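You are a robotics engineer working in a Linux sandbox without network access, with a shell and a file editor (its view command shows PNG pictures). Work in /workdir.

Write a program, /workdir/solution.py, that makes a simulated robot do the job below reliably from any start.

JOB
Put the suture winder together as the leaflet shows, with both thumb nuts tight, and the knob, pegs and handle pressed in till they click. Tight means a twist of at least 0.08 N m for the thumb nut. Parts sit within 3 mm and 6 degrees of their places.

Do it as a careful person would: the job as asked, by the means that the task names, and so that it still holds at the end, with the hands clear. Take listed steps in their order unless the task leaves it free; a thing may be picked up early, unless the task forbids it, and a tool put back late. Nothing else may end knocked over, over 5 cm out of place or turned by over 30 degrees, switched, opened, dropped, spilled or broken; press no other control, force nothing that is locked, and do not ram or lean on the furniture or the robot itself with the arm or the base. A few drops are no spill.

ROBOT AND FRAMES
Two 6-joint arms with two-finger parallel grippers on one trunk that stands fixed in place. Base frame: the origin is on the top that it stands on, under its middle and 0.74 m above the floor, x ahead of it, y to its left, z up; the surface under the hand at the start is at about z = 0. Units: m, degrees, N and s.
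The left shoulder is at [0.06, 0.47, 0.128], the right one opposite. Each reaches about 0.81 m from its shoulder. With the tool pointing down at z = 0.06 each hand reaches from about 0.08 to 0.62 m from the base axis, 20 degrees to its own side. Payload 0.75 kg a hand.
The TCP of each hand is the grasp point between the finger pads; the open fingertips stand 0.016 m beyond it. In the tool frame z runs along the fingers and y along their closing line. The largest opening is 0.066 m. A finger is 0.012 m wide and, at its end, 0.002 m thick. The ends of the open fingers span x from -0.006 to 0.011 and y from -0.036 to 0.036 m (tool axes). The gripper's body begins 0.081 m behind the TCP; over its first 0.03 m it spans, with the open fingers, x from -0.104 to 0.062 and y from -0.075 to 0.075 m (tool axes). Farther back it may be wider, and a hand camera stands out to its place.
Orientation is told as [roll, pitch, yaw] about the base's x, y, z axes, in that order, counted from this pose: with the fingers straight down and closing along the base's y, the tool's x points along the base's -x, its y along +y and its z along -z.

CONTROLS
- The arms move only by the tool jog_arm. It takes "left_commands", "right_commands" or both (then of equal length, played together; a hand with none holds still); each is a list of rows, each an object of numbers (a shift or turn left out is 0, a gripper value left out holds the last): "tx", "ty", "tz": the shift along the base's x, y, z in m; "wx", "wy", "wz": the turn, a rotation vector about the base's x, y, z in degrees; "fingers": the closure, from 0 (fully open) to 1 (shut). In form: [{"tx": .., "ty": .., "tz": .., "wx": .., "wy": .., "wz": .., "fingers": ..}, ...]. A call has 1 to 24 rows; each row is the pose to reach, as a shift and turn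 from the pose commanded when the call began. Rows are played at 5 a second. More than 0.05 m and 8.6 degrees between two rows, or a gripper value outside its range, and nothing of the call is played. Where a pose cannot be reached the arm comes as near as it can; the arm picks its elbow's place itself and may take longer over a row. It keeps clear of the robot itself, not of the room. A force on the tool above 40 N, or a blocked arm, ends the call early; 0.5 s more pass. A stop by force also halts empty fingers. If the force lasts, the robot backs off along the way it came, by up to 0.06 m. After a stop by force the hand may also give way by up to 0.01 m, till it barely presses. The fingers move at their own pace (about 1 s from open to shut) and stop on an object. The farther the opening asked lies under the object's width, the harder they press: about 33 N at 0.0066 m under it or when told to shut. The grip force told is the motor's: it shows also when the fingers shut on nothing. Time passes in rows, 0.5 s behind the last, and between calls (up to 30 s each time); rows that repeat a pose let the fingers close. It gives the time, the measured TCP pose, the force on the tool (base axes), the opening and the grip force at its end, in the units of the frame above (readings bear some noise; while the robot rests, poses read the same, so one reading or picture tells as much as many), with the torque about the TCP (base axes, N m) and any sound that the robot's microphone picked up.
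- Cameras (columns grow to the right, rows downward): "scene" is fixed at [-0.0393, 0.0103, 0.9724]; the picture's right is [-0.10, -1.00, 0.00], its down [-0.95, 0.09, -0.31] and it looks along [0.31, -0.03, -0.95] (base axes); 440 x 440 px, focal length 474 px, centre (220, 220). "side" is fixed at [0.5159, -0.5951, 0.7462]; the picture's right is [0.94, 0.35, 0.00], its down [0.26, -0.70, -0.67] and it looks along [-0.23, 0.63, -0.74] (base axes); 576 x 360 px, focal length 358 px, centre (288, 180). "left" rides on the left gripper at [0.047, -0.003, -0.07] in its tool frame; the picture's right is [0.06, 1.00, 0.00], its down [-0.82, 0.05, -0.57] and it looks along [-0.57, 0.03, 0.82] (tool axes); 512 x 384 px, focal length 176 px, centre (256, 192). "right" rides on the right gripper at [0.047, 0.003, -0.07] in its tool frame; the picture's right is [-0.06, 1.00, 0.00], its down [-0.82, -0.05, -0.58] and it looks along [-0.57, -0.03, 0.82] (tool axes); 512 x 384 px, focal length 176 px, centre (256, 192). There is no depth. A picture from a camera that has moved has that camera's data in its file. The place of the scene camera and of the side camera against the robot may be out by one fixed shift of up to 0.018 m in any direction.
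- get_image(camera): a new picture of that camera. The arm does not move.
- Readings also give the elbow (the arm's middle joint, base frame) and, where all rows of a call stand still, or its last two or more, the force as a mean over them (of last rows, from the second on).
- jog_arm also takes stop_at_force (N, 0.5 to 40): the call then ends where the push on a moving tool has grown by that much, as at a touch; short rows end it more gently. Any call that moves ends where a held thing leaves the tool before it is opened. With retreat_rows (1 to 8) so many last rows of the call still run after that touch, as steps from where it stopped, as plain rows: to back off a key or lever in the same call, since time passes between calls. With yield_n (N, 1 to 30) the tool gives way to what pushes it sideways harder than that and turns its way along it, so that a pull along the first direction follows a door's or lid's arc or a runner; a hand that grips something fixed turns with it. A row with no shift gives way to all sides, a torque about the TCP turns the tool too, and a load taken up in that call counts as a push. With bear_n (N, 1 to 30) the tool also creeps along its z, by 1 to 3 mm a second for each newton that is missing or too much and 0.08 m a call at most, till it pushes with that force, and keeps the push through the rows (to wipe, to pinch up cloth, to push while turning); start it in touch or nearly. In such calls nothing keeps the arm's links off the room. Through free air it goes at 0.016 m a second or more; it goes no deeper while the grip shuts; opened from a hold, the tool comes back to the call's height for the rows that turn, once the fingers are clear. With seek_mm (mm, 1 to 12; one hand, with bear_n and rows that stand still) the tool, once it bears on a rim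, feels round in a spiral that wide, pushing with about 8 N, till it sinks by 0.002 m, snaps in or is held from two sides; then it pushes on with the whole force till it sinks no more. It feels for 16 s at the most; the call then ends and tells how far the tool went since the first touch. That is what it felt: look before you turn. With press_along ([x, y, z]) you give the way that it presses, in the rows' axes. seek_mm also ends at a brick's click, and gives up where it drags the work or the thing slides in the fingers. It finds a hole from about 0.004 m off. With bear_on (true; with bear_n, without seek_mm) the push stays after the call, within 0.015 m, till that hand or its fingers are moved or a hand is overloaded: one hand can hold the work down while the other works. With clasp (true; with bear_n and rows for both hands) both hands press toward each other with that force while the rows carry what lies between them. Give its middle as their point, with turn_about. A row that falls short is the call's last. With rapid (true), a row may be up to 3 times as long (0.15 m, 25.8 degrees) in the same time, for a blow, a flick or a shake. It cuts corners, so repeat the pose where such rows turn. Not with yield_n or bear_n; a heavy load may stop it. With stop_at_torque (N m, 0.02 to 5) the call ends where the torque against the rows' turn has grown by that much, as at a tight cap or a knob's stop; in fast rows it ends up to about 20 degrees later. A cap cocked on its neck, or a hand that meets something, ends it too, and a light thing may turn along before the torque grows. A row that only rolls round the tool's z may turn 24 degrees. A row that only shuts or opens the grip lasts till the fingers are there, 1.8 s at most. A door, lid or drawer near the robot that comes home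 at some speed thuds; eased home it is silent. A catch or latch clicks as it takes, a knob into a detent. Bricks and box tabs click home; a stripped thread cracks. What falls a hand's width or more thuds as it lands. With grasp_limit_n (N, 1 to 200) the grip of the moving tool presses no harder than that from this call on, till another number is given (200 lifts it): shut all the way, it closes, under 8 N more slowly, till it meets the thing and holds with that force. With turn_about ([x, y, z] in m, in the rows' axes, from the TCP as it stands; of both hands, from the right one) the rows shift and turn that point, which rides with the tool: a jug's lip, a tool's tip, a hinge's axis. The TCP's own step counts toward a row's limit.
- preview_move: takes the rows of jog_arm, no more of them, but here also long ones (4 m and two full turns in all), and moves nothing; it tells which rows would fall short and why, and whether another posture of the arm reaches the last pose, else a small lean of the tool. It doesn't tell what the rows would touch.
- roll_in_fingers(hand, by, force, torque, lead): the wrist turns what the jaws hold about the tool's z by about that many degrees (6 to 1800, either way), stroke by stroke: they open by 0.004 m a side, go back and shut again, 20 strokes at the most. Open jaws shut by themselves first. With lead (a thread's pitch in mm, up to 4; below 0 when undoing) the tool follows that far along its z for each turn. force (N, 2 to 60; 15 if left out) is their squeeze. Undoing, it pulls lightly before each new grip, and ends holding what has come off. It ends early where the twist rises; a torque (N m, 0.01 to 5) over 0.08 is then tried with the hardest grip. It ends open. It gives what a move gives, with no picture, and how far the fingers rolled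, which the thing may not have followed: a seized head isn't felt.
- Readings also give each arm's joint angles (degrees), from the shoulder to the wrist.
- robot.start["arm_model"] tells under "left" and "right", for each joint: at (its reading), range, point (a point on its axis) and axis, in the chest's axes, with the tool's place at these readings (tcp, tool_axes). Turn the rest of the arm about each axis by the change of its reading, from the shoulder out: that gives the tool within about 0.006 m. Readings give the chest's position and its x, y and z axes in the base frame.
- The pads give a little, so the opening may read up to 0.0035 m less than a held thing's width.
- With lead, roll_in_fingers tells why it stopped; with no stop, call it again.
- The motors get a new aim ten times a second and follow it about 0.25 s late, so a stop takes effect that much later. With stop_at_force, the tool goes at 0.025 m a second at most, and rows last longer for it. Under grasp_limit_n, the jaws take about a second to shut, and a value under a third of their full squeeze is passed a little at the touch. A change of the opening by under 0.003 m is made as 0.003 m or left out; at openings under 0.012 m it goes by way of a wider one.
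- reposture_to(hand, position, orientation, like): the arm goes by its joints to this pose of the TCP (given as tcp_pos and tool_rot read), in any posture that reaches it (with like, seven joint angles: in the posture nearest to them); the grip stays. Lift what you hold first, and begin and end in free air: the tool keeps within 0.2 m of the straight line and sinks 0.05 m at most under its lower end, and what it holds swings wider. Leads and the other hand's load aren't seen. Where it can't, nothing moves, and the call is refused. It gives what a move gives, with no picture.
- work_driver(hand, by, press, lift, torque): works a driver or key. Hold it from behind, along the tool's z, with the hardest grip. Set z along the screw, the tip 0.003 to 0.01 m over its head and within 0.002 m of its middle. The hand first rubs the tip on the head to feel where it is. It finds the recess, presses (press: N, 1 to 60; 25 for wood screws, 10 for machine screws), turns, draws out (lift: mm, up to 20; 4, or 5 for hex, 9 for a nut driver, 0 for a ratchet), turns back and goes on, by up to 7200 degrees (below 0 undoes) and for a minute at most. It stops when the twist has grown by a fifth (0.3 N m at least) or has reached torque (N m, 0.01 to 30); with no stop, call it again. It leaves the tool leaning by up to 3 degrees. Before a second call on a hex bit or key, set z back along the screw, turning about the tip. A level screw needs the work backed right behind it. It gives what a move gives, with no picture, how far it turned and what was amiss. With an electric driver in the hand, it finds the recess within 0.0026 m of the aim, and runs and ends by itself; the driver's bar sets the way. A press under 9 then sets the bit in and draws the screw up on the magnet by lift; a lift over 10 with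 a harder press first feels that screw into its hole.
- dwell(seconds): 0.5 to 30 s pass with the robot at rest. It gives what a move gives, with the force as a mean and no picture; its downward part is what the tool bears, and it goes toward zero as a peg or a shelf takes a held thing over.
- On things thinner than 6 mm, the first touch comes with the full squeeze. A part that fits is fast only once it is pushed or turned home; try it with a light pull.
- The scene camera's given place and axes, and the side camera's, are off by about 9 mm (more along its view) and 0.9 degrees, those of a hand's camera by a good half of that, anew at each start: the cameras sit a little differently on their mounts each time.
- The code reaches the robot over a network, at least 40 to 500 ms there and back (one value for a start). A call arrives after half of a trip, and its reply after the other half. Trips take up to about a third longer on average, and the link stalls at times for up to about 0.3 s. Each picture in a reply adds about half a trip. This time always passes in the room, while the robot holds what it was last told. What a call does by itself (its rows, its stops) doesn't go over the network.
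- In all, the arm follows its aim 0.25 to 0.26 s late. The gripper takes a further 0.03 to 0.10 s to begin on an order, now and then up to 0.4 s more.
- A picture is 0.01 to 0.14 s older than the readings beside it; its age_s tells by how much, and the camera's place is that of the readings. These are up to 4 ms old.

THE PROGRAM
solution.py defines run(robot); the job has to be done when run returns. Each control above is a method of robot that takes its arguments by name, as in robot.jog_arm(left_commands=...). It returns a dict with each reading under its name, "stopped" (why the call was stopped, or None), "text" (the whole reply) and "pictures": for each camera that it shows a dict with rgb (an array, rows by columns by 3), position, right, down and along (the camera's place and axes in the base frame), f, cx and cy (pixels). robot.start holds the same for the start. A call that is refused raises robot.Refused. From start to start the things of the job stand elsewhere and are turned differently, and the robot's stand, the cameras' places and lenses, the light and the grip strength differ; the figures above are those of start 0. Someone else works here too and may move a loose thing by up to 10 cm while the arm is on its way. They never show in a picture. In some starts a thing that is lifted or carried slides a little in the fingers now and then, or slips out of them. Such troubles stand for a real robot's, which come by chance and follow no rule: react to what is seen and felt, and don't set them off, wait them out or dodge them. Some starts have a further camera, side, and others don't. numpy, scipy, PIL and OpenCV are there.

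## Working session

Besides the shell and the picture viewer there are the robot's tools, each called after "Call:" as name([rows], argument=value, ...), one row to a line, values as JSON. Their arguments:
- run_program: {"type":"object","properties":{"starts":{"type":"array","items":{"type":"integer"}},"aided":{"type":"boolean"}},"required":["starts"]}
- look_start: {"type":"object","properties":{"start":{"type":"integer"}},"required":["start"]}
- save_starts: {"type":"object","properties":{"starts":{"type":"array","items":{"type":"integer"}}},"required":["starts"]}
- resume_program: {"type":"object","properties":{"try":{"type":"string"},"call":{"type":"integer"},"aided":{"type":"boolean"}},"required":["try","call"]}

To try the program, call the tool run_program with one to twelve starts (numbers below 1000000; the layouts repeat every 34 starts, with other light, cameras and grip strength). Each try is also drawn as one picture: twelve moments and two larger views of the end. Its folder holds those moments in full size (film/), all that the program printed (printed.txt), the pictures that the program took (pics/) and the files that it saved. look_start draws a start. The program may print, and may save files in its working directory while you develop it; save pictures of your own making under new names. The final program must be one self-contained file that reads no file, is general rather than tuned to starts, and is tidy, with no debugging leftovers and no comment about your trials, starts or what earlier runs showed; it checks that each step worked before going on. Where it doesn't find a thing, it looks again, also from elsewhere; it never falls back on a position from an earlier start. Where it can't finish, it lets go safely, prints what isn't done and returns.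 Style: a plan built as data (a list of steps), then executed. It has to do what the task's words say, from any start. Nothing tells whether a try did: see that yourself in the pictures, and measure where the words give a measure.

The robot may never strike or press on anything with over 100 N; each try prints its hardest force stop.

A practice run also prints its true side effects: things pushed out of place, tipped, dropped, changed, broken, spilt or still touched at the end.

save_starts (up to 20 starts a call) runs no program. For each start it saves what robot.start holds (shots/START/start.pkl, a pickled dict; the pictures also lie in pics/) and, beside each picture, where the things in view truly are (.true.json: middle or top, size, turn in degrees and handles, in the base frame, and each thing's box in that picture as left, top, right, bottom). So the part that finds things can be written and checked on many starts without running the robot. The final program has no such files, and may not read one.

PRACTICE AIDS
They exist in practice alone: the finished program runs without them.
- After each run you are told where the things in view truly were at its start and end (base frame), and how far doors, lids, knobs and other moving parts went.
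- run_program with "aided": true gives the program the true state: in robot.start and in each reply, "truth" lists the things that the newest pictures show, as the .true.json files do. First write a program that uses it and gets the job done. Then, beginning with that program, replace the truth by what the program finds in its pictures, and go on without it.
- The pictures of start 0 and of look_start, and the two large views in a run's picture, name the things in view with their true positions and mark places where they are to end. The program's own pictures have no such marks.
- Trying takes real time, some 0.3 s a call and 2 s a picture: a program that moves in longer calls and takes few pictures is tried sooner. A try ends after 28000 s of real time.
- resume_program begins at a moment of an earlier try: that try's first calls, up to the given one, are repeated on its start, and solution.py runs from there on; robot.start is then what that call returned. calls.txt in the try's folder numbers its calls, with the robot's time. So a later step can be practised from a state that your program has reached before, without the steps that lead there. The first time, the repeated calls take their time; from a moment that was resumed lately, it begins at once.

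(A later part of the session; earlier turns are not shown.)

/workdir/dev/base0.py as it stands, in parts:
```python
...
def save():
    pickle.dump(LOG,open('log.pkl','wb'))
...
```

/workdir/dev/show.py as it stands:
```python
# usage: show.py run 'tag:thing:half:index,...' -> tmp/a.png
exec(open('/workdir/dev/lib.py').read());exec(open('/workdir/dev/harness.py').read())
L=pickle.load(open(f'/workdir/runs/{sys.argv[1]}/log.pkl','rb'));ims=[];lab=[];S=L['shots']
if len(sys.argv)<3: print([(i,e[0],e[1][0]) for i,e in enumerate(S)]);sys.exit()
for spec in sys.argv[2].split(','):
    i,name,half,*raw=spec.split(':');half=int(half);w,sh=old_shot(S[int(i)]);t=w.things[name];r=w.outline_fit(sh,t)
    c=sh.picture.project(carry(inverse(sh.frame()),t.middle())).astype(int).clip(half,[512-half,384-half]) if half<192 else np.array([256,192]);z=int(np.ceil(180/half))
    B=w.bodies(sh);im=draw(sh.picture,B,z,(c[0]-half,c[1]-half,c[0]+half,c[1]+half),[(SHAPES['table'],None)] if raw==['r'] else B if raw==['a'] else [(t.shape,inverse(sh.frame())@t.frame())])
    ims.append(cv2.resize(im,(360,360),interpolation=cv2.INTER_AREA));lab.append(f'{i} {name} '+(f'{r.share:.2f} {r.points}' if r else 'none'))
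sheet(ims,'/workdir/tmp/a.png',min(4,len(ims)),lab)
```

Call:
run_program(starts=[8,10,13,16,18,19,20,21,22,24,25,27], aided=true)

```text
start 8: the program ran to its end; ended at 988 s after 555 calls; force stops 0; side effects: none; picture: runs/031_start8/film.png
truly, at the start (base frame, m): winder base middle [0.366, -0.032, 0.04], turned -89.0 degrees; yellow line reel middle [0.387, 0.235, 0.055], turned -62.0 degrees; reel axle middle [0.304, 0.278, 0.022], turned 178.0 degrees; guide roller middle [0.494, -0.061, 0.01], turned -45.0 degrees; winding wheel middle [0.441, -0.246, 0.014], turned -90.0 degrees; crank wheel middle [0.335, -0.284, 0.014], turned -68.0 degrees; axle knob middle [0.291, 0.204, 0.022], turned 169.0 degrees; thumb nut middle [0.148, -0.068, 0.006], turned -96.0 degrees; thumb nut middle [0.224, -0.106, 0.006], turned 72.0 degrees; winding peg middle [0.235, -0.216, 0.038], turned -102.0 degrees; winding peg middle [0.226, -0.26, 0.038], turned -102.0 degrees; crank handle middle [0.556, -0.414, 0.008], turned -30.0 degrees; spool rest middle [0.348, 0.243, 0.017], turned -101.0 degrees; peg block middle [0.226, -0.26, 0.009], turned -102.0 degrees; leaflet middle [0.633, -0.068, 0.133], turned -91.0 degrees
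truly, at the end (base frame, m): winder base middle [0.366, -0.032, 0.04], turned -89.0 degrees; yellow line reel middle [0.391, 0.055, 0.061], turned 1.0 degrees; reel axle middle [0.39, 0.057, 0.066], turned 1.0 degrees; guide roller middle [0.307, 0.055, 0.062], turned -33.0 degrees; winding wheel middle [0.331, -0.062, 0.032], turned -89.0 degrees; crank wheel middle [0.38, -0.124, 0.032], turned -90.0 degrees; axle knob middle [0.39, 0.027, 0.066], turned -179.0 degrees; thumb nut middle [0.379, -0.125, 0.053], turned 125.0 degrees; thumb nut middle [0.332, -0.063, 0.053], turned -53.0 degrees; winding peg middle [0.332, -0.092, 0.053], turned 128.0 degrees; winding peg middle [0.331, -0.033, 0.052], turned -63.0 degrees; crank handle middle [0.379, -0.149, 0.043], turned -64.0 degrees; peg block middle [0.224, -0.263, 0.009], turned -102.0 degrees; spool rest middle [0.348, 0.243, 0.017], turned -101.0 degrees
calls 555 shots 121 real 713 cpu 81

start 10: the program ran to its end; ended at 1107 s after 605 calls; force stops 0; side effects: none; picture: runs/031_start10/film.png
truly, at the start (base frame, m): winder base middle [0.274, 0.014, 0.04], turned -77.0 degrees; yellow line reel middle [0.0, -0.22, 0.055], turned 123.0 degrees; reel axle middle [0.086, -0.255, 0.022], turned 3.0 degrees; guide roller middle [0.286, -0.249, 0.01], turned -129.0 degrees; winding wheel middle [-0.022, 0.322, 0.014], turned 101.0 degrees; crank wheel middle [0.148, 0.313, 0.014], turned -32.0 degrees; axle knob middle [0.093, -0.181, 0.022], turned -6.0 degrees; thumb nut middle [-0.01, 0.191, 0.006], turned -175.0 degrees; thumb nut middle [-0.246, 0.353, 0.006], turned 87.0 degrees; crank handle middle [0.007, 0.124, 0.008], turned 4.0 degrees; peg block middle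 [0.11, 0.174, 0.009], turned 101.0 degrees; spool rest middle [0.039, -0.224, 0.017], turned 84.0 degrees
truly, at the end (base frame, m): winder base middle [0.274, 0.014, 0.04], turned -77.0 degrees; yellow line reel middle [0.278, 0.103, 0.061], turned 13.0 degrees; reel axle middle [0.279, 0.105, 0.066], turned -167.0 degrees; guide roller middle [0.199, 0.087, 0.062], turned 54.0 degrees; winding wheel middle [0.247, -0.023, 0.032], turned 102.0 degrees; crank wheel middle [0.306, -0.074, 0.032], turned -77.0 degrees; axle knob middle [0.286, 0.077, 0.066], turned 13.0 degrees; thumb nut middle [0.247, -0.024, 0.053], turned 65.0 degrees; thumb nut middle [0.307, -0.074, 0.053], turned -119.0 degrees; winding peg middle [0.253, -0.052, 0.052], turned 107.0 degrees; winding peg middle [0.241, 0.005, 0.052], turned 102.0 degrees; crank handle middle [0.312, -0.098, 0.043], turned -30.0 degrees
calls 605 shots 135 real 761 cpu 104

start 13: the program ran to its end; ended at 947 s after 553 calls; force stops 0; side effects: none; picture: runs/031_start13/film.png
truly, at the start (base frame, m): winder base middle [0.401, -0.034, 0.04], turned -95.0 degrees; yellow line reel middle [0.284, 0.228, 0.055], turned -68.0 degrees; reel axle middle [0.206, 0.279, 0.022], turned 172.0 degrees; guide roller middle [0.202, -0.005, 0.01], turned 128.0 degrees; winding wheel middle [0.501, -0.289, 0.014], turned -165.0 degrees; crank wheel middle [0.507, -0.448, 0.014], turned 87.0 degrees; axle knob middle [0.185, 0.207, 0.022], turned 163.0 degrees; thumb nut middle [0.107, -0.248, 0.006], turned 133.0 degrees; thumb nut middle [0.423, -0.324, 0.006], turned -100.0 degrees; winding peg middle [0.317, -0.247, 0.038], turned -86.0 degrees; winding peg middle [0.32, -0.292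, 0.038], turned -86.0 degrees; crank handle middle [0.237, -0.143, 0.008], turned 66.0 degrees; peg block middle [0.32, -0.292, 0.009], turned -86.0 degrees; spool rest middle [0.246, 0.24, 0.017], turned -107.0 degrees; leaflet middle [0.625, -0.003, 0.133], turned -89.0 degrees
truly, at the end (base frame, m): winder base middle [0.401, -0.034, 0.04], turned -95.0 degrees; yellow line reel middle [0.435, 0.049, 0.061], turned -5.0 degrees; reel axle middle [0.434, 0.051, 0.066], turned -5.0 degrees; guide roller middle [0.352, 0.059, 0.062], turned 122.0 degrees; winding wheel middle [0.363, -0.06, 0.032], turned -96.0 degrees; crank wheel middle [0.404, -0.127, 0.032], turned -98.0 degrees; axle knob middle [0.432, 0.022, 0.066], turned 174.0 degrees; thumb nut middle [0.363, -0.061, 0.053], turned -8.0 degrees; thumb nut middle [0.404, -0.127, 0.053], turned -177.0 degrees; winding peg middle [0.366, -0.031, 0.052], turned -74.0 degrees; winding peg middle [0.361, -0.09, 0.052], turned 175.0 degrees; crank handle middle [0.401, -0.152, 0.043], turned -83.0 degrees; peg block middle [0.319, -0.292, 0.009], turned -86.0 degrees; spool rest middle [0.246, 0.24, 0.017], turned -107.0 degrees
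calls 553 shots 117 real 642 cpu 48

start 16: the program ran to its end; ended at 1043 s after 552 calls; force stops 0; side effects: none; picture: runs/031_start16/film.png
truly, at the start (base frame, m): winder base middle [0.271, -0.015, 0.04], turned -90.0 degrees; yellow line reel middle [0.359, 0.275, 0.055], turned -51.0 degrees; reel axle middle [0.269, 0.3, 0.022], turned -171.0 degrees; guide roller middle [0.172, 0.261, 0.01], turned 95.0 degrees; winding wheel middle [0.07, -0.104, 0.014], turned -175.0 degrees; crank wheel middle [0.056, -0.322, 0.014], turned -30.0 degrees; axle knob middle [0.271, 0.226, 0.022], turned 180.0 degrees; thumb nut middle [0.388, -0.064, 0.006], turned -44.0 degrees; thumb nut middle [0.307, -0.273, 0.006], turned 8.0 degrees; winding peg middle [0.207, -0.271, 0.038], turned -70.0 degrees; winding peg middle [0.222, -0.313, 0.038], turned -70.0 degrees; crank handle middle [0.514, -0.352, 0.008], turned -51.0 degrees; leaflet middle [0.523, -0.018, 0.133], turned -90.0 degrees; spool rest middle [0.319, 0.275, 0.017], turned -90.0 degrees; peg block middle [0.222, -0.313, 0.009], turned -70.0 degrees
truly, at the end (base frame, m): winder base middle [0.271, -0.015, 0.04], turned -90.0 degrees; yellow line reel middle [0.297, 0.072, 0.061], turned 0.0 degrees; reel axle middle [0.296, 0.073, 0.066], turned 0.0 degrees; guide roller middle [0.213, 0.072, 0.062], turned -14.0 degrees; winding wheel middle [0.236, -0.045, 0.032], turned -92.0 degrees; crank wheel middle [0.283, -0.107, 0.032], turned -89.0 degrees; axle knob middle [0.296, 0.044, 0.066], turned 180.0 degrees; thumb nut middle [0.283, -0.108, 0.053], turned -151.0 degrees; thumb nut middle [0.236, -0.045, 0.053], turned -140.0 degrees; winding peg middle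 [0.234, -0.074, 0.052], turned -141.0 degrees; winding peg middle [0.236, -0.016, 0.052], turned 81.0 degrees; crank handle middle [0.283, -0.132, 0.043], turned -84.0 degrees; peg block middle [0.222, -0.312, 0.009], turned -70.0 degrees; spool rest middle [0.32, 0.275, 0.017], turned -90.0 degrees
Mishap with the winding wheel: the winding wheel isn't where it was seen.
calls 552 shots 123 real 679 cpu 61

start 18: the program ran to its end; ended at 1307 s after 617 calls; force stops 0; side effects: none; picture: runs/031_start18/film.png
truly, at the start (base frame, m): winder base middle [0.403, 0.019, 0.04], turned -90.0 degrees; yellow line reel middle [0.438, 0.305, 0.055], turned -57.0 degrees; reel axle middle [0.35, 0.339, 0.022], turned -177.0 degrees; guide roller middle [0.259, -0.154, 0.01], turned 6.0 degrees; winding wheel middle [0.54, -0.347, 0.014], turned 87.0 degrees; crank wheel middle [0.048, -0.129, 0.014], turned -96.0 degrees; axle knob middle [0.345, 0.265, 0.022], turned 174.0 degrees; thumb nut middle [0.318, -0.174, 0.006], turned 31.0 degrees; thumb nut middle [0.406, -0.392, 0.006], turned -11.0 degrees; winding peg middle [0.341, -0.273, 0.038], turned -106.0 degrees; winding peg middle [0.329, -0.317, 0.038], turned -106.0 degrees; crank handle middle [0.455, -0.258, 0.008], turned -108.0 degrees; spool rest middle [0.398, 0.309, 0.017], turned -95.0 degrees; peg block middle [0.329, -0.317, 0.009], turned -106.0 degrees; leaflet middle [0.621, -0.035, 0.133], turned -92.0 degrees
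truly, at the end (base frame, m): winder base middle [0.403, 0.019, 0.04], turned -90.0 degrees; yellow line reel middle [0.429, 0.105, 0.061], turned 0.0 degrees; reel axle middle [0.428, 0.107, 0.066], turned 0.0 degrees; guide roller middle [0.345, 0.107, 0.062], turned 106.0 degrees; winding wheel middle [0.368, -0.012, 0.032], turned 90.0 degrees; crank wheel middle [0.414, -0.074, 0.032], turned -91.0 degrees; axle knob middle [0.428, 0.077, 0.066], turned 0.0 degrees; thumb nut middle [0.414, -0.074, 0.053], turned 44.0 degrees; thumb nut middle [0.368, -0.011, 0.053], turned -101.0 degrees; winding peg middle [0.339, -0.253, 0.038], turned -103.0 degrees; winding peg middle [0.368, 0.017, 0.052], turned 71.0 degrees; crank handle middle [0.414, -0.099, 0.043], turned -82.0 degrees; peg block middle [0.331, -0.3, 0.009], turned -102.0 degrees; spool rest middle [0.397, 0.309, 0.017], turned -95.0 degrees
Mishap with the second nut: the second nut isn't where it was seen.
Mishap with the second peg: the second peg isn't where it was seen.
Mishap with the second peg: the second peg isn't where it was seen.
Mishap with the second peg: the second peg is nowhere to be seen.
Mishap with the second peg: the second peg isn't where it was seen.
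Mishap with the second peg: the second peg isn't where it was seen.
Giving (dev goes on): the second peg won't go into its place
calls 617 shots 139 real 809 cpu 120

start 19: the program ran to its end; ended at 1056 s after 602 calls; force stops 0; side effects: none; picture: runs/031_start19/film.png
truly, at the start (base frame, m): winder base middle [0.32, 0.013, 0.04], turned -104.0 degrees; yellow line reel middle [0.383, 0.295, 0.055], turned -64.0 degrees; reel axle middle [0.301, 0.339, 0.022], turned 176.0 degrees; guide roller middle [0.154, 0.215, 0.01], turned 11.0 degrees; winding wheel middle [0.432, -0.294, 0.014], turned -7.0 degrees; crank wheel middle [0.401, -0.46, 0.014], turned -119.0 degrees; axle knob middle [0.286, 0.266, 0.022], turned 167.0 degrees; thumb nut middle [0.17, -0.253, 0.006], turned -34.0 degrees; thumb nut middle [0.16, -0.329, 0.006], turned -109.0 degrees; winding peg middle [0.317, -0.224, 0.038], turned -88.0 degrees; winding peg middle [0.318, -0.269, 0.038], turned -88.0 degrees; crank handle middle [0.632, -0.266, 0.008], turned 34.0 degrees; leaflet middle [0.6, -0.007, 0.133], turned -80.0 degrees; peg block middle [0.318, -0.269, 0.009], turned -88.0 degrees; spool rest middle [0.344, 0.304, 0.017], turned -103.0 degrees
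truly, at the end (base frame, m): winder base middle [0.32, 0.013, 0.04], turned -104.0 degrees; yellow line reel middle [0.366, 0.092, 0.061], turned -14.0 degrees; reel axle middle [0.366, 0.094, 0.066], turned -14.0 degrees; guide roller middle [0.285, 0.112, 0.062], turned 55.0 degrees; winding wheel middle [0.279, -0.007, 0.032], turned -102.0 degrees; crank wheel middle [0.31, -0.079, 0.032], turned -101.0 degrees; axle knob middle [0.359, 0.065, 0.066], turned 166.0 degrees; thumb nut middle [0.279, -0.008, 0.053], turned 171.0 degrees; thumb nut middle [0.31, -0.079, 0.053], turned 116.0 degrees; winding peg middle [0.286, 0.021, 0.052], turned -51.0 degrees; winding peg middle [0.273, -0.035, 0.052], turned -62.0 degrees; crank handle middle [0.305, -0.104, 0.043], turned 23.0 degrees; spool rest middle [0.344, 0.304, 0.017], turned -103.0 degrees; peg block middle [0.316, -0.269, 0.009], turned -88.0 degrees
Mishap with the second nut: the fingers slid off the second nut.
Mishap with the second peg: no hand can take the second peg where it lies.
Mishap with the second peg: no hand can take the second peg where it lies.
calls 602 shots 132 real 804 cpu 147

start 20: the program ran to its end; ended at 1012 s after 586 calls; force stops 0; side effects: none; picture: runs/031_start20/film.png
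truly, at the start (base frame, m): winder base middle [0.222, -0.046, 0.04], turned -160.0 degrees; yellow line reel middle [0.284, 0.272, 0.055], turned -35.0 degrees; reel axle middle [0.19, 0.273, 0.022], turned -155.0 degrees; guide roller middle [0.324, 0.118, 0.01], turned 125.0 degrees; winding wheel middle [0.437, -0.251, 0.014], turned -31.0 degrees; crank wheel middle [0.545, -0.408, 0.014], turned 48.0 degrees; axle knob middle [0.212, 0.201, 0.022], turned -164.0 degrees; thumb nut middle [0.194, -0.351, 0.006], turned 121.0 degrees; thumb nut middle [0.411, -0.341, 0.006], turned 152.0 degrees; winding peg middle [0.328, -0.269, 0.038], turned -88.0 degrees; winding peg middle [0.33, -0.314, 0.038], turned -88.0 degrees; crank handle middle [0.548, -0.267, 0.008], turned -76.0 degrees; spool rest middle [0.245, 0.262, 0.017], turned -74.0 degrees; peg block middle [0.33, -0.314, 0.009], turned -88.0 degrees; leaflet middle [0.625, -0.011, 0.133], turned -88.0 degrees
truly, at the end (base frame, m): winder base middle [0.219, -0.043, 0.04], turned -159.0 degrees; yellow line reel middle [0.309, -0.037, 0.061], turned -69.0 degrees; reel axle middle [0.311, -0.035, 0.066], turned -69.0 degrees; guide roller middle [0.28, 0.042, 0.062], turned 126.0 degrees; winding wheel middle [0.178, -0.021, 0.032], turned 22.0 degrees; crank wheel middle [0.137, -0.087, 0.032], turned -159.0 degrees; axle knob middle [0.284, -0.045, 0.066], turned -69.0 degrees; thumb nut middle [0.178, -0.022, 0.053], turned -66.0 degrees; thumb nut middle [0.136, -0.087, 0.053], turned 178.0 degrees; winding peg middle [0.205, -0.011, 0.052], turned -169.0 degrees; winding peg middle [0.152, -0.032, 0.052], turned 103.0 degrees; crank handle middle [0.113, -0.096, 0.043], turned -148.0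 degrees; peg block middle [0.329, -0.315, 0.009], turned -87.0 degrees; spool rest middle [0.245, 0.261, 0.017], turned -74.0 degrees
Mishap with the knob: the fingers didn't shut squarely on the knob.
calls 586 shots 119 real 672 cpu 53

start 21: the program ran to its end; ended at 2023 s after 1033 calls; force stops 1, the hardest at 40 N; side effects: none; picture: runs/031_start21/film.png
truly, at the start (base frame, m): winder base middle [0.368, 0.005, 0.04], turned -93.0 degrees; yellow line reel middle [0.361, 0.275, 0.055], turned -68.0 degrees; reel axle middle [0.282, 0.326, 0.022], turned 172.0 degrees; guide roller middle [0.105, 0.059, 0.01], turned 71.0 degrees; winding wheel middle [0.14, -0.232, 0.014], turned -41.0 degrees; crank wheel middle [0.392, -0.304, 0.014], turned 96.0 degrees; axle knob middle [0.262, 0.254, 0.022], turned 163.0 degrees; thumb nut middle [0.193, 0.12, 0.006], turned 113.0 degrees; thumb nut middle [0.216, 0.027, 0.006], turned -87.0 degrees; winding peg middle [0.287, -0.194, 0.038], turned -101.0 degrees; winding peg middle [0.278, -0.238, 0.038], turned -101.0 degrees; crank handle middle [0.259, -0.422, 0.008], turned -123.0 degrees; peg block middle [0.278, -0.238, 0.009], turned -101.0 degrees; spool rest middle [0.323, 0.286, 0.017], turned -107.0 degrees; leaflet middle [0.575, 0.007, 0.133], turned -89.0 degrees
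truly, at the end (base frame, m): winder base middle [0.369, 0.005, 0.04], turned -93.0 degrees; yellow line reel middle [0.397, 0.09, 0.061], turned 177.0 degrees; reel axle middle [0.398, 0.092, 0.066], turned 177.0 degrees; guide roller middle [0.315, 0.096, 0.062], turned -72.0 degrees; winding wheel middle [0.332, -0.023, 0.032], turned 89.0 degrees; crank wheel middle [0.376, -0.087, 0.032], turned -93.0 degrees; axle knob middle [0.396, 0.063, 0.066], turned 177.0 degrees; thumb nut middle [0.376, -0.088, 0.053], turned 40.0 degrees; thumb nut middle [0.216, 0.027, 0.006], turned -87.0 degrees; winding peg middle [0.331, -0.053, 0.053], turned -73.0 degrees; winding peg middle [0.333, 0.006, 0.052], turned 140.0 degrees; crank handle middle [0.375, -0.112, 0.043], turned -83.0 degrees; spool rest middle [0.322, 0.287, 0.017], turned -107.0 degrees; peg block middle [0.278, -0.238, 0.009], turned -101.0 degrees
Mishap with the knob: the knob doesn't click.
Mishap with the first nut: the first nut isn't where it was seen.
Mishap with the first nut: the first nut isn't where it was seen.
Mishap with the first nut: the first nut is nowhere to be seen.
Mishap with the first nut: the first nut isn't where it was seen.
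Mishap with the first nut: the first nut isn't where it was seen.
Giving (dev goes on): the first nut won't go into its place
Mishap with the first nut: the fingers didn't shut squarely on the first nut.
Mishap with the first nut: the first nut is nowhere to be seen.
Mishap with the first nut: the first nut isn't where it was seen.
Mishap with the first nut: the first nut isn't where it was seen.
Mishap with the first nut: the first nut isn't where it was seen.
Mishap with the first nut: the first nut is nowhere to be seen.
Mishap with the first nut: the first nut won't go into its place.
Mishap with the first nut: the first nut isn't where it was seen.
Mishap with the first nut: the first nut isn't where it was seen.
Mishap with the first nut: the first nut isn't where it was seen.
Mishap with the first nut: the first nut is nowhere to be seen.
Mishap with the first nut: the first nut isn't where it was seen.
Mishap with the first nut: the first nut won't go into its place.
Mishap with the first nut: the first nut isn't where it was seen.
Mishap with the first nut: the first nut isn't where it was seen.
Mishap with the first nut: the first nut is nowhere to be seen.
Mishap with the first nut: the first nut isn't where it was seen.
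Mishap with the first nut: the first nut isn't where it was seen.
Mishap with the first nut: the first nut won't go into its place.
Giving (dev goes on): the first nut won't get tight
calls 1033 shots 277 real 1116 cpu 152

start 22: the program ran to its end; ended at 1128 s after 573 calls; force stops 0; side effects: none; picture: runs/031_start22/film.png
truly, at the start (base frame, m): winder base middle [0.35, -0.005, 0.04], turned -82.0 degrees; yellow line reel middle [0.419, 0.325, 0.055], turned -45.0 degrees; reel axle middle [0.327, 0.342, 0.022], turned -165.0 degrees; guide roller middle [0.117, 0.148, 0.01], turned 5.0 degrees; winding wheel middle [0.393, -0.246, 0.014], turned 179.0 degrees; crank wheel middle [0.518, -0.374, 0.014], turned 141.0 degrees; axle knob middle [0.335, 0.268, 0.022], turned -174.0 degrees; thumb nut middle [0.463, -0.203, 0.006], turned -100.0 degrees; thumb nut middle [0.331, -0.43, 0.006], turned -66.0 degrees; winding peg middle [0.251, -0.252, 0.038], turned -53.0 degrees; winding peg middle [0.278, -0.288, 0.038], turned -53.0 degrees; crank handle middle [0.153, -0.165, 0.008], turned -136.0 degrees; spool rest middle [0.379, 0.321, 0.017], turned -84.0 degrees; peg block middle [0.278, -0.288, 0.009], turned -53.0 degrees; leaflet middle [0.631, 0.027, 0.133], turned -90.0 degrees
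truly, at the end (base frame, m): winder base middle [0.35, -0.005, 0.04], turned -82.0 degrees; yellow line reel middle [0.363, 0.085, 0.061], turned -172.0 degrees; reel axle middle [0.363, 0.087, 0.066], turned -172.0 degrees; guide roller middle [0.281, 0.075, 0.062], turned -67.0 degrees; winding wheel middle [0.319, -0.039, 0.032], turned 99.0 degrees; crank wheel middle [0.374, -0.095, 0.032], turned -83.0 degrees; axle knob middle [0.367, 0.058, 0.066], turned 7.0 degrees; thumb nut middle [0.374, -0.095, 0.053], turned 61.0 degrees; thumb nut middle [0.319, -0.039, 0.053], turned -125.0 degrees; winding peg middle [0.324, -0.067, 0.052], turned -172.0 degrees; winding peg middle [0.315, -0.01, 0.052], turned 109.0 degrees; crank handle middle [0.377, -0.12, 0.043], turned -63.0 degrees; peg block middle [0.276, -0.288, 0.009], turned -54.0 degrees; spool rest middle [0.38, 0.322, 0.017], turned -85.0 degrees
calls 573 shots 128 real 770 cpu 80

start 24: the program ran to its end; ended at 1193 s after 617 calls; force stops 0; side effects: none; picture: runs/031_start24/film.png
truly, at the start (base frame, m): winder base middle [0.322, 0.03, 0.04], turned -95.0 degrees; yellow line reel middle [0.404, 0.354, 0.055], turned -36.0 degrees; reel axle middle [0.31, 0.355, 0.022], turned -156.0 degrees; guide roller middle [0.187, 0.091, 0.01], turned 10.0 degrees; winding wheel middle [0.43, -0.292, 0.014], turned -98.0 degrees; crank wheel middle [0.09, -0.287, 0.014], turned -100.0 degrees; axle knob middle [0.33, 0.284, 0.022], turned -165.0 degrees; thumb nut middle [0.447, -0.019, 0.006], turned -122.0 degrees; thumb nut middle [0.124, 0.024, 0.006], turned 56.0 degrees; winding peg middle [0.283, -0.241, 0.038], turned -90.0 degrees; winding peg middle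 [0.282, -0.286, 0.038], turned -90.0 degrees; crank handle middle [0.251, -0.182, 0.008], turned 10.0 degrees; peg block middle [0.282, -0.286, 0.009], turned -90.0 degrees; leaflet middle [0.582, 0.035, 0.133], turned -90.0 degrees; spool rest middle [0.365, 0.344, 0.017], turned -75.0 degrees
truly, at the end (base frame, m): winder base middle [0.322, 0.03, 0.04], turned -95.0 degrees; yellow line reel middle [0.355, 0.114, 0.061], turned -5.0 degrees; reel axle middle [0.354, 0.116, 0.066], turned -5.0 degrees; guide roller middle [0.272, 0.122, 0.062], turned -66.0 degrees; winding wheel middle [0.284, 0.003, 0.032], turned 85.0 degrees; crank wheel middle [0.325, -0.063, 0.032], turned -96.0 degrees; axle knob middle [0.352, 0.087, 0.066], turned 175.0 degrees; thumb nut middle [0.284, 0.003, 0.053], turned -96.0 degrees; thumb nut middle [0.325, -0.063, 0.053], turned -85.0 degrees; winding peg middle [0.286, 0.032, 0.052], turned -45.0 degrees; winding peg middle [0.281, -0.026, 0.052], turned 112.0 degrees; crank handle middle [0.323, -0.088, 0.043], turned -81.0 degrees; spool rest middle [0.366, 0.344, 0.017], turned -75.0 degrees; peg block middle [0.281, -0.286, 0.009], turned -91.0 degrees
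Mishap with the roller: the roller sticks.
Mishap with the first nut: the first nut isn't where it was seen.
calls 617 shots 131 real 811 cpu 88

start 25: the program ran to its end; ended at 1099 s after 617 calls; force stops 0; side effects: none; picture: runs/031_start25/film.png
truly, at the start (base frame, m): winder base middle [0.232, 0.014, 0.04], turned 91.0 degrees; yellow line reel middle [0.46, 0.266, 0.055], turned -57.0 degrees; reel axle middle [0.373, 0.3, 0.022], turned -177.0 degrees; guide roller middle [0.297, 0.394, 0.01], turned -11.0 degrees; winding wheel middle [0.547, -0.25, 0.014], turned -15.0 degrees; crank wheel middle [0.382, -0.418, 0.014], turned 68.0 degrees; axle knob middle [0.368, 0.226, 0.022], turned 174.0 degrees; thumb nut middle [0.357, 0.031, 0.006], turned 155.0 degrees; thumb nut middle [0.451, -0.063, 0.006], turned 143.0 degrees; winding peg middle [0.381, -0.164, 0.038], turned -74.0 degrees; winding peg middle [0.393, -0.207, 0.038], turned -74.0 degrees; crank handle middle [0.244, -0.305, 0.008], turned -100.0 degrees; spool rest middle [0.421, 0.27, 0.017], turned -96.0 degrees; peg block middle [0.393, -0.207, 0.009], turned -74.0 degrees; leaflet middle [0.632, 0.034, 0.133], turned -90.0 degrees
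truly, at the end (base frame, m): winder base middle [0.232, 0.014, 0.04], turned 91.0 degrees; yellow line reel middle [0.207, -0.072, 0.061], turned 1.0 degrees; reel axle middle [0.208, -0.074, 0.066], turned 1.0 degrees; guide roller middle [0.291, -0.073, 0.062], turned 91.0 degrees; winding wheel middle [0.267, 0.045, 0.032], turned 90.0 degrees; crank wheel middle [0.219, 0.106, 0.032], turned 92.0 degrees; axle knob middle [0.208, -0.045, 0.066], turned 1.0 degrees; thumb nut middle [0.219, 0.106, 0.053], turned -105.0 degrees; thumb nut middle [0.267, 0.045, 0.053], turned -44.0 degrees; winding peg middle [0.267, 0.074, 0.052], turned 90.0 degrees; winding peg middle [0.267, 0.016, 0.052], turned 168.0 degrees; crank handle middle [0.218, 0.131, 0.043], turned 83.0 degrees; spool rest middle [0.419, 0.27, 0.017], turned -95.0 degrees; peg block middle [0.391, -0.21, 0.009], turned -73.0 degrees
Mishap with the first nut: the first nut slipped out of the right hand.
Mishap with the second nut: no hand can take the second nut where it lies.
calls 617 shots 128 real 741 cpu 81

start 27: the program ran to its end; ended at 965 s after 564 calls; force stops 0; side effects: none; picture: runs/031_start27/film.png
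truly, at the start (base frame, m): winder base middle [0.358, -0.015, 0.04], turned -90.0 degrees; yellow line reel middle [0.423, 0.269, 0.055], turned -80.0 degrees; reel axle middle [0.357, 0.335, 0.022], turned 160.0 degrees; guide roller middle [0.165, 0.218, 0.01], turned -25.0 degrees; winding wheel middle [0.556, -0.252, 0.014], turned -68.0 degrees; crank wheel middle [0.509, -0.459, 0.014], turned -126.0 degrees; axle knob middle [0.322, 0.27, 0.022], turned 151.0 degrees; thumb nut middle [0.21, 0.082, 0.006], turned 91.0 degrees; thumb nut middle [0.274, -0.358, 0.006], turned -72.0 degrees; winding peg middle [0.224, -0.233, 0.038], turned -88.0 degrees; crank handle middle [0.414, -0.211, 0.008], turned 133.0 degrees; spool rest middle [0.388, 0.289, 0.017], turned -119.0 degrees; leaflet middle [0.625, 0.032, 0.133], turned -92.0 degrees; peg block middle [0.224, -0.233, 0.009], turned -88.0 degrees
truly, at the end (base frame, m): winder base middle [0.358, -0.015, 0.04], turned -90.0 degrees; yellow line reel middle [0.384, 0.071, 0.061], turned 0.0 degrees; reel axle middle [0.383, 0.073, 0.066], turned 0.0 degrees; guide roller middle [0.3, 0.072, 0.062], turned 45.0 degrees; winding wheel middle [0.323, -0.045, 0.032], turned 90.0 degrees; crank wheel middle [0.37, -0.107, 0.032], turned -91.0 degrees; axle knob middle [0.383, 0.044, 0.066], turned 180.0 degrees; thumb nut middle [0.37, -0.107, 0.053], turned 23.0 degrees; thumb nut middle [0.323, -0.045, 0.053], turned -160.0 degrees; winding peg middle [0.323, -0.073, 0.052], turned -62.0 degrees; winding peg middle [0.323, -0.016, 0.052], turned -78.0 degrees; crank handle middle [0.37, -0.132, 0.043], turned -83.0 degrees; spool rest middle [0.388, 0.289, 0.017], turned -119.0 degrees; peg block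 middle [0.223, -0.234, 0.009], turned -88.0 degrees
calls 564 shots 122 real 683 cpu 82
```

```bash
cd /workdir; grep -A75 "== mount first peg" runs/031_start18/dev.txt | cut -c1-170
```

```text
== mount first peg call 487 shot 100 t 954 real 601
   holes 0.0
find first peg 1 [(1.52,[321,-316,38]),(1.49,[333,-273,38]),(1.49,[333,-273,38])]
   plan 0.88 right 
   reach ((0.78), (0.76)) ['block']
   reach ((0.77), (0.75)) ['block']
   closed 5.6 32.8
   in hand ((0.56), (0.58)) [-0.11  0.13 -0.29 -0.24 -0.07  0.07] ['block']
   in hand ((0.54), (0.58)) [-0.14  0.12 -0.22 -0.23 -0.07  0.06] ['base', 'rest']
   in hand ((0.46), (0.52)) [-0.14  0.12 -0.22 -0.23 -0.07  0.06] ['base', 'rest']
   feed short 7.7 off 1.1 F [3. 5. 5.] op 5.6 
   feed short 5.0 off 0.8 F [1. 4. 8.] op 5.6 
   feed short 4.1 off 0.8 F [-4. -2.  6.] op 5.6 
   feed short 3.1 off 1.2 F [0. 3. 9.] op 5.6 
   press 4 3 short 2.6 off 1.4 F [-3. -3.  8.] op 5.6 
   press 8 3 short 2.3 off 1.2 F [-4. -4.  9.] op 5.6 
   press 12 3 short 1.8 off 1.2 F [ 2.  3. 11.] op 5.6 
   press 16 4 short -2.3 off 0.6 F [ 4.  8. 10.] op 5.6 
   in hand ((0.51), (0.51)) [-0.15  0.11 -0.06 -0.2  -0.05  0.05] ['base', 'rest']
   square up -0.23
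   seated? [-1.64  0.5 ] 0.8
Done: mount the first peg.
== mount second peg call 522 shot 110 t 1016 real 638
   holes -3.0
find second peg 1 [(0.86,[469,282,13])]
   plan 2.34 left 
   reach ((0.31), (0.41)) ['rest']
Mishap with the second peg: the second peg isn't where it was seen.
   holes 0.0
find second peg 1 [(0.72,[474,287,13]),(0.71,[470,256,12]),(0.41,[337,406,4])]
   plan 3.06 left 
   reach ((0.34), (0.35)) ['rest']
Mishap with the second peg: the second peg isn't where it was seen.
   holes 0.0
find second peg 1 [(1.31,[441,397,4]),(0.61,[407,306,12]),(0.36,[478,280,13])]
find second peg 1 [(1.11,[296,265,4]),(0.56,[476,360,12]),(0.53,[307,312,12])]
find second peg 1 [(0.57,[300,266,3]),(0.46,[302,263,13]),(0.43,[687,498,4])]
find block 5 [(1.14,[319,-308,9]),(0.92,[326,-286,9]),(0.47,[-126,49,9])]
find second peg 5 [(0.87,[316,-27,18]),(0.71,[328,-298,38]),(0.67,[304,313,12])]
find second peg 1 [(1.42,[-78,81,4]),(0.89,[-70,80,4]),(0.65,[312,-23,18])]
Mishap with the second peg: the second peg is nowhere to be seen.
   holes 0.0
find second peg 1 [(1.05,[465,-110,17]),(0.93,[402,-117,18]),(0.92,[467,-109,17])]
find second peg 1 [(0.33,[468,-112,17]),(0.29,[374,-101,18]),(0.2,[291,-501,4])]
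find block 4 [(0.56,[449,278,18]),(0.56,[378,148,102]),(0.47,[397,138,102])]
find second peg 4 [(1.25,[474,318,12]),(0.51,[361,-41,58]),(0.49,[301,260,13])]
find second peg 1 [(0.69,[479,318,12]),(0.46,[392,401,4]),(0.45,[384,402,4])]
   plan 3.08 left 
   shifted base ((0.67), (0.91)) [ 0.49  0.64  3.26 -0.48  1.34 -0.05]
   reach ((0.66), (0.64)) ['base', 'rest']
   reach ((0.38), (0.53)) ['base', 'rest']
Mishap with the second peg: the second peg isn't where it was seen.
   holes -24.0
find second peg 1 [(0.84,[475,313,12])]
   plan 5.41 left 
   reach ((0.0), (0.25)) ['base', 'rest']
Mishap with the second peg: the second peg isn't where it was seen.
Giving (dev goes on): the second peg won't go into its place
Done: mount the second peg.
calls 617 shots 139 real 809 cpu 120
```

```bash
cd /workdir; grep "^find.*nut" runs/031_start21/dev.txt | head -2 | cut -c1-150; grep -A40 "== mount first nut" runs/031_start21/dev.txt | head -42| cut -c1-170
```

```text
find first nut 18 [(1.17,[216,26,6]),(1.15,[192,120,6]),(0.76,[218,26,11])]
find second nut 18 [(1.15,[192,120,6]),(0.95,[194,118,11]),(0.89,[194,117,11])]
== mount first nut call 300 shot 70 t 499 real 395
find first nut 1 [(1.91,[216,24,6])]
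   seated? [-47.19 127.14] 0.17
   plan 0.56 right 
   reach ((0.26), (0.25)) ['base']
Mishap with the first nut: the first nut isn't where it was seen.
find first nut 1 [(2.09,[217,25,6])]
   seated? [-47.21 126.22] 0.18
   plan 0.56 right 
   shifted base ((0.5), (0.97)) [-3.45 -0.74 -1.03  0.03 -0.07 -0.04]
   reach ((0.26), (0.12)) ['base']
Mishap with the first nut: the first nut isn't where it was seen.
find first nut 1 [(0.15,[217,26,6]),(0.11,[-161,-410,6]),(0.05,[217,25,6])]
find first nut 3 [(0.75,[216,25,6]),(0.64,[333,276,40]),(0.6,[330,-18,54])]
find first nut 5 [(0.75,[216,25,6]),(0.66,[333,276,40]),(0.58,[332,271,45])]
find first nut 15 [(0.75,[216,25,6]),(0.59,[217,26,6]),(0.46,[334,-22,54])]
find first nut 25 [(0.75,[216,25,6]),(0.59,[217,26,6]),(0.46,[334,-22,54])]
Mishap with the first nut: the first nut is nowhere to be seen.
find first nut 1 [(1.9,[216,25,6]),(0.37,[328,-23,54]),(0.3,[330,-18,59])]
   seated? [-47.26 127.33] 0.18
   plan 0.57 right 
   reach ((0.2), (0.23)) ['base']
Mishap with the first nut: the first nut isn't where it was seen.
find first nut 1 [(1.88,[217,25,6]),(0.49,[331,-16,59]),(0.38,[330,-19,54])]
   seated? [-47.27 126.1 ] 0.18
   plan 0.57 right 
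   reach ((0.26), (0.22)) ['base']
Mishap with the first nut: the first nut isn't where it was seen.
Giving (dev goes on): the first nut won't go into its place
Done: mount the first nut.
== tighten first nut call 411 shot 103 t 752 real 497
   screwing 0.74 left -160.0 160.0 0.01
   gauge False 3.0 (array([ -12.83, -154.44,    5.42]), -87.0)
   gauge False 3.0 (array([ -14.3 , -154.39,    5.34]), -87.0)
   closed 5.2 25.7
Mishap with the first nut: the fingers didn't shut squarely on the first nut.
find base 1 [(1.99,[370,11,40])]
  twins [1.69, 1.02]
== mount first nut call 426 shot 106 t 778 real 509
find first nut 1 [(0.4,[331,-23,56]),(0.36,[382,87,102]),(0.32,[365,88,89])]
find first nut 3 [(0.47,[327,-27,56]),(0.08,[216,25,6]),(-0.11,[220,24,11])]
find first nut 5 [(0.48,[329,-27,56]),(0.32,[216,25,6]),(0.23,[218,24,11])]
```

```bash
cd /workdir; grep "^find.*\(peg\|block\)" runs/031_start18/dev.txt | head -4 | cut -c1-150; python3 dev/show.py 031_start21 '70:first nut:30,71:first nut:30,71:first nut:100:a,73:first nut:30' 2>&1 | tail -3; cp tmp/a.png tmp/b.png; python3 dev/show.py 031_start18 '102:block:90,103:block:90,104:block:90,105:block:90' 2>&1 | tail -3; python3 -c "
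from PIL import Image
a,b=Image.open('tmp/b.png'),Image.open('tmp/a.png');c=Image.new('RGB',(a.width,a.height*2));c.paste(a,(0,0));c.paste(b,(0,a.height));c.save('tmp/a.png')"
```

```text
find block 18 [(2.27,[321,-317,9]),(2.24,[323,-311,9]),(0.97,[-230,-327,9])]
find first peg 18 [(1.14,[332,-272,38]),(0.76,[321,-317,38]),(0.41,[314,-359,38])]
find second peg 18 [(0.77,[470,284,13]),(0.75,[475,320,13]),(0.71,[470,256,4])]
find first peg 1 [(1.52,[321,-316,38]),(1.49,[333,-273,38]),(1.49,[333,-273,38])]
```

View /workdir/tmp/a.png

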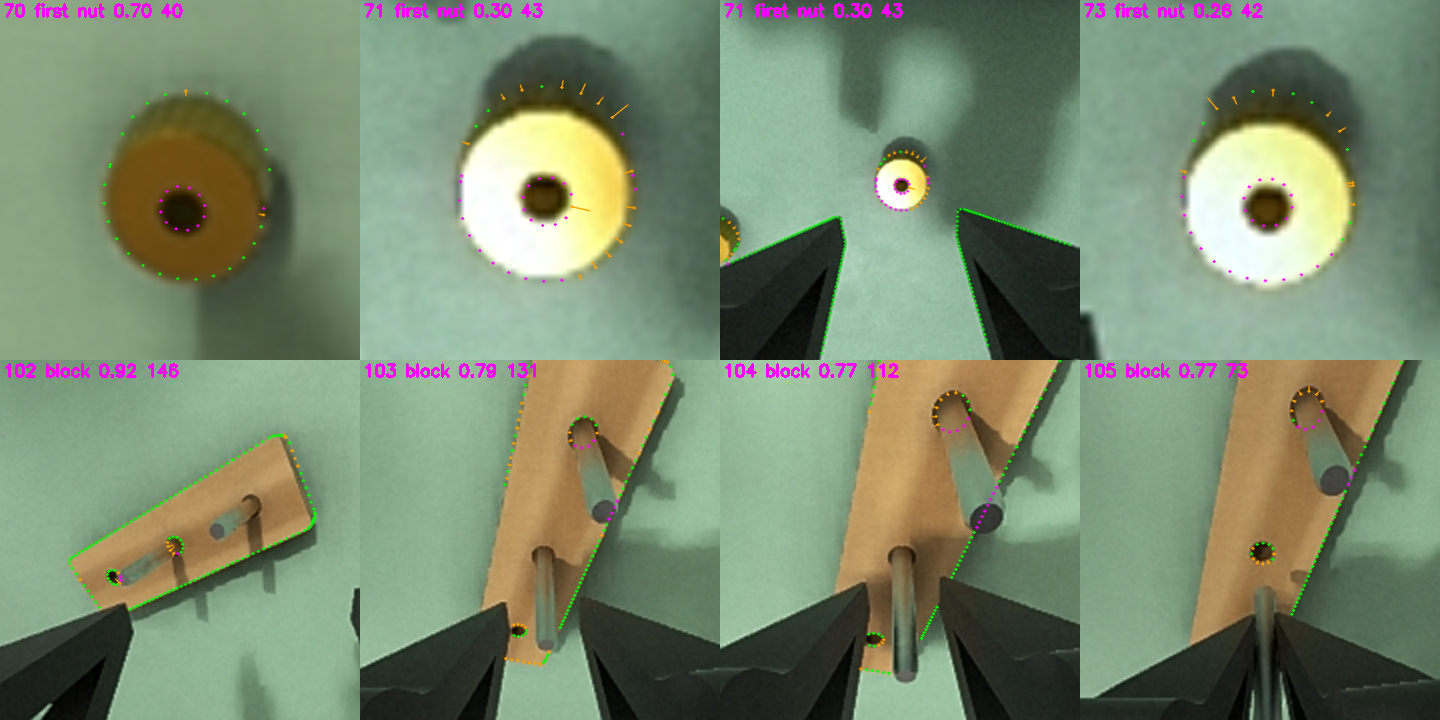

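```bash
cd /workdir; cat src/a2_paint.py src/c_vision.py
```

```text
# ---------------------------------------------------------------- paints

# Mean and spread of (log brightness, log red/green, log blue/green), with the table's colour as the reference.
TABLE_COLOUR = np.array([140.0, 172.0, 155.0])
PAINTS = {
    "any": ((4.9, -0.05, 0.0), (0.5, 0.5, 0.5)),
    "mask": ((3.7, -0.04, -0.03), (0.4, 0.1, 0.1)),
    "finger": ((3.7, -0.06, -0.04), (0.33, 0.08, 0.08)),
    "table": ((4.9, -0.19, -0.1), (0.33, 0.05, 0.05)),
    "blue": ((4.35, -0.15, 0.3), (0.3, 0.07, 0.09)),
    "navy": ((3.95, -0.22, 0.35), (0.35, 0.09, 0.1)),
    "white": ((5.1, 0.0, -0.01), (0.3, 0.045, 0.05)),
    "paper": ((5.0, 0.0, -0.02), (0.35, 0.05, 0.06)),
    "red": ((4.25, 0.88, -0.12), (0.35, 0.2, 0.11)),
    "brass": ((4.25, 0.18, -0.9), (0.33, 0.12, 0.24)),
    "yellow": ((4.25, 0.0, -1.15), (0.42, 0.07, 0.28)),
    "wood": ((4.65, 0.22, -0.33), (0.33, 0.06, 0.08)),
    "black": ((3.85, -0.02, -0.04), (0.38, 0.1, 0.13)),
    "steel": ((4.7, -0.03, -0.07), (0.42, 0.13, 0.16)),
    "print": ((4.75, -0.02, -0.05), (0.3, 0.07, 0.07)),
    "white hole": ((4.1, 0.02, -0.03), (0.4, 0.06, 0.07)),
    "red hole": ((3.1, 0.95, -0.05), (0.35, 0.22, 0.12)),
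    "brass hole": ((3.4, 0.08, -0.92), (0.27, 0.13, 0.2)),
    "wood hole": ((3.6, 0.28, -0.42), (0.42, 0.09, 0.12)),
    "navy hole": ((3.3, -0.2, 0.2), (0.4, 0.12, 0.18)),
}
PAINT = {name: number for number, name in enumerate(PAINTS)}
PAINT_MEAN, PAINT_SPREAD = np.array(list(PAINTS.values())).swapaxes(0, 1)
# ---------------------------------------------------------------- pictures and edges in them

EDGE_NOISE = 0.3


def hue(rgb):
    """Log brightness and two log colour ratios: the ratios hardly change in a shadow."""
    logs = np.log(np.maximum(rgb, 0) + 10.0)
    return np.stack([logs.mean(-1), logs[..., 0] - logs[..., 1], logs[..., 2] - logs[..., 1]], -1)


def misfit(hues, paint):
    """Squared distance, in spreads, of hues from what a paint looks like."""
    return np.square((hues - PAINT_MEAN[paint]) / PAINT_SPREAD[paint]).sum(-1)


DISTINCT = misfit(PAINT_MEAN[:, None], np.arange(len(PAINTS))) > 1
DISTINCT = DISTINCT | DISTINCT.T
DISTINCT[PAINT["mask"]] = DISTINCT[:, PAINT["mask"]] = False


class Picture:
    def __init__(self, data):
        self.rgb = np.asarray(data["rgb"], np.float32)
        self.f, self.centre = float(data["f"]), np.array([data["cx"], data["cy"]]) - 0.5
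        self.size = np.array(self.rgb.shape[1::-1])
        axes = np.array([data["right"], data["down"], data["along"]]).T
        self.told = pose(data["position"], Rotation.from_matrix(axes).as_matrix())
        self.smooth = cv2.GaussianBlur(self.rgb, (0, 0), 0.6)

    def balance(self, gains):
        self.smooth = self.smooth * np.float32(gains)

    def project(self, points):
        return points[..., :2] / np.maximum(points[..., 2:], 1e-3) * self.f + self.centre

    def rays(self, pixels):
        flat = (np.asarray(pixels, float) - self.centre) / self.f
        return np.concatenate([flat, np.ones_like(flat[..., :1])], -1)

    def inside(self, pixels, margin):
        return ((pixels > margin) & (pixels < self.size - 1 - margin)).all(-1)

    def colours(self, pixels):
        pixels = pixels.astype(np.float32)
        return cv2.remap(self.smooth, pixels[..., 0], pixels[..., 1], cv2.INTER_CUBIC,
                         borderMode=cv2.BORDER_REPLICATE)


def cast(bodies, rays):
    """Depth and paint seen along rays; bodies are (shape, pose in the camera's frame)."""
    depth, paint = np.full(len(rays), np.inf), np.full(len(rays), PAINT["any"])
    lengths = np.linalg.norm(rays, axis=1)
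    for shape, frame in bodies:
        middle = carry(frame, shape.middle)
        near = np.flatnonzero((np.linalg.norm(np.cross(rays, middle), axis=1) < shape.radius * lengths))
        if len(near):
            found, colour = shape.hit(inverse(frame)[:3, 3], rays[near] @ frame[:3, :3])
            first = found < depth[near]
            depth[near[first]], paint[near[first]] = found[first], colour[first]
    return depth, paint


class Outline:
    """Points on a body's visible edges between two paints, with the picture's edges found near each."""

    CLEAR = 1.8

    def __init__(self, picture, shape, frame, bodies, reach, spacing=3.0):
        self.picture = picture
        self.key = shape.sample(inverse(frame)[:3, 3], spacing / picture.f)
        self.points, tangents = shape.points(*self.key)
        seen = carry(frame, self.points)
        self.pixels = picture.project(seen)
        tangents = tangents / np.linalg.norm(tangents, axis=1, keepdims=True)
        run = picture.project(seen + 1e-4 * tangents @ frame[:3, :3].T) - self.pixels
        self.normals = run[:, ::-1] * [1, -1] / (np.linalg.norm(run, axis=1, keepdims=True) + 1e-12)
        self.sides = np.zeros((len(seen), 2), int)
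        self.keep((seen[:, 2] > 0.015) & picture.inside(self.pixels, 4))
        for offset in (0.15, self.CLEAR):
            probes = self.pixels[:, None] + np.array([-offset, offset])[:, None] * self.normals[:, None]
            depth, paint = (a.reshape(-1, 2) for a in cast(bodies, picture.rays(probes).reshape(-1, 3)))
            if offset < 1:
                own = shape.edges[self.key[0], 1:2] == paint
                gap = depth - carry(frame, self.points)[:, 2:]
                self.sides = paint
                self.keep(DISTINCT[tuple(paint.T)] & (own & (abs(gap) < 3 * MM)).any(1) & (gap > -3 * MM).all(1))
            else:
                self.keep((paint == self.sides).all(1))
        self.found = self.search(reach) if len(self.points) else np.zeros((0, 3))

    def keep(self, chosen):
        self.key = tuple(part[chosen] for part in self.key)
        self.points, self.pixels = self.points[chosen], self.pixels[chosen]
        self.normals, self.sides = self.normals[chosen], self.sides[chosen]

    def search(self, reach):
        """Offsets along each normal of up to three edges with the right colours on both sides."""
        steps = np.arange(-np.ceil(reach) - 3, np.ceil(reach) + 3.1, 0.5)
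        line = self.pixels[:, None] + steps[:, None] * self.normals[:, None]
        beside = 0.8 * self.normals[:, None, ::-1] * [1, -1]
        profile = sum(self.picture.colours(line + k * beside) for k in (-1, 0, 1)) / 3
        before, after = profile[:, :-8], profile[:, 8:]
        jump = np.linalg.norm(after - before, axis=2)
        slope = np.linalg.norm(profile[:, 5:-3] - profile[:, 3:-5], axis=2)
        first, second = self.sides[:, :1], self.sides[:, 1:]
        a, b = hue(before), hue(after)
        fit = np.maximum(misfit(a, first), misfit(b, second))
        swapped = misfit(a, second) + misfit(b, first) - misfit(a, first) - misfit(b, second)
        good = (fit < 22) & (swapped > 2) & (jump > 0.1 * np.linalg.norm(before + after + 60, axis=2) / 2)
        left, middle, right = slope[:, :-2], slope[:, 1:-1], slope[:, 2:]
        score = np.where((middle > left) & (middle >= right) & good[:, 1:-1] & (middle > 0.2 * jump[:, 1:-1]),
                         middle * np.minimum(swapped[:, 1:-1], 30), 0)
        place = steps[5:-5] + 0.25 * (left - right) / np.minimum(left - 2 * middle + right, -1e-6)
        best = np.argsort(-score, axis=1)[:, :3]
        score, place = np.take_along_axis(score, best, 1), np.take_along_axis(place, best, 1)
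        return np.where(score > 0.3 * score[:, :1] + 1e-9, place, 1e3)

    def offsets(self, frame):
        """How far along its normal each point lies, with the body at frame, from where it was sampled."""
        return ((self.picture.project(carry(frame, self.points)) - self.pixels) * self.normals).sum(1)

    def errors(self, offsets):
        gaps = offsets[:, None] - self.found
        return np.take_along_axis(gaps, abs(gaps).argmin(1)[:, None], 1)[:, 0]



    def slopes(self, frame):
        """Change of each offset with a nudge of the frame."""
        seen = carry(frame, self.points)
        push = np.c_[self.normals, -(self.normals * seen[:, :2]).sum(1) / seen[:, 2]] * self.picture.f / seen[:, 2:]
        return np.c_[push, np.cross(seen - frame[:3, 3], push)]

    def weights(self):
        """Points on one edge share their error, so a long edge counts for less than its points."""
        return self.sharpness() / (1 + np.bincount(self.key[0])[self.key[0]] / 6) / EDGE_NOISE ** 2

    def sharpness(self):
        """Steel mirrors what is around it, so its edges say little."""
        return np.where((self.sides == PAINT["steel"]).any(1), 0.08, 1)


@dataclass
class Fit:
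    frame: np.ndarray
    information: np.ndarray
    pull: np.ndarray
    points: int
    share: float
    plain_share: float


def fit(picture, shape, expected, covariance, others):
    """The pose near the expected one (camera axes) at which the shape's outline lies on the picture's edges."""
    values, vectors = np.linalg.eigh(covariance)
    spread = vectors * np.sqrt(values.clip(1e-14))
    guesses = np.random.default_rng(0).normal(size=(200, 6)) * np.linspace(0, 1.6, 200)[:, None]
    depth = max(norm(carry(expected, shape.middle)) - 0.5 * shape.radius, 0.06)
    blur = (norm(spread[:3]) + norm(spread[3:]) * (shape.radius + norm(shape.middle))) * picture.f / depth
    reach, step, frame = float(np.clip(1.5 * blur, 3, 30)), np.zeros(6), expected
    for attempt in range(6):
        outline = Outline(picture, shape, frame, others + [(shape, frame)], reach)
        if len(outline.points) < 8:
            return Fit(expected, np.zeros((6, 6)), np.zeros(6), 0, 0, 0)
        slopes, weights = outline.slopes(frame) @ spread, outline.weights()

        def errors_at(steps):
            gaps = ((steps - step) @ slopes.T)[..., None] - outline.found
            return np.take_along_axis(gaps, abs(gaps).argmin(-1)[..., None], -1)[..., 0]

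        def costs_at(steps, scale):
            return (weights * (1 - 1 / (1 + (errors_at(steps) / scale) ** 2))).sum(1) * 0.5 + (steps ** 2).sum(1)

        steps = guesses[np.argsort(costs_at(guesses, reach / 4))[:10]] if attempt == 0 else step[None]
        for scale in np.geomspace(max(reach / 3, 1), 0.6, 7):
            errors = errors_at(steps)
            trust = weights / (1 + (errors / scale) ** 2) ** 2
            normal = slopes.T @ (trust[..., None] * slopes) + np.eye(6)
            steps = steps - np.linalg.solve(normal, ((trust * errors) @ slopes + steps)[..., None])[..., 0]
        best = costs_at(steps, 0.7).argmin()
        errors, trust, moved = errors_at(steps)[best], trust[best], abs(slopes @ (steps[best] - step)).max()
        step = steps[best]
        frame = nudged(expected, spread @ step)
        if reach <= 3 and moved < 1.5:
            break
        reach = float(np.clip(moved / 2, 3, max(3, reach * 0.7)))
    slopes = outline.slopes(frame)
    information = slopes.T @ (trust[:, None] * slopes)
    pull = information @ spread @ step - slopes.T @ (trust * errors)
    close = abs(errors) < 0.8
    return Fit(frame, information, pull, len(errors), np.average(close, weights=outline.sharpness()), close.mean())
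```

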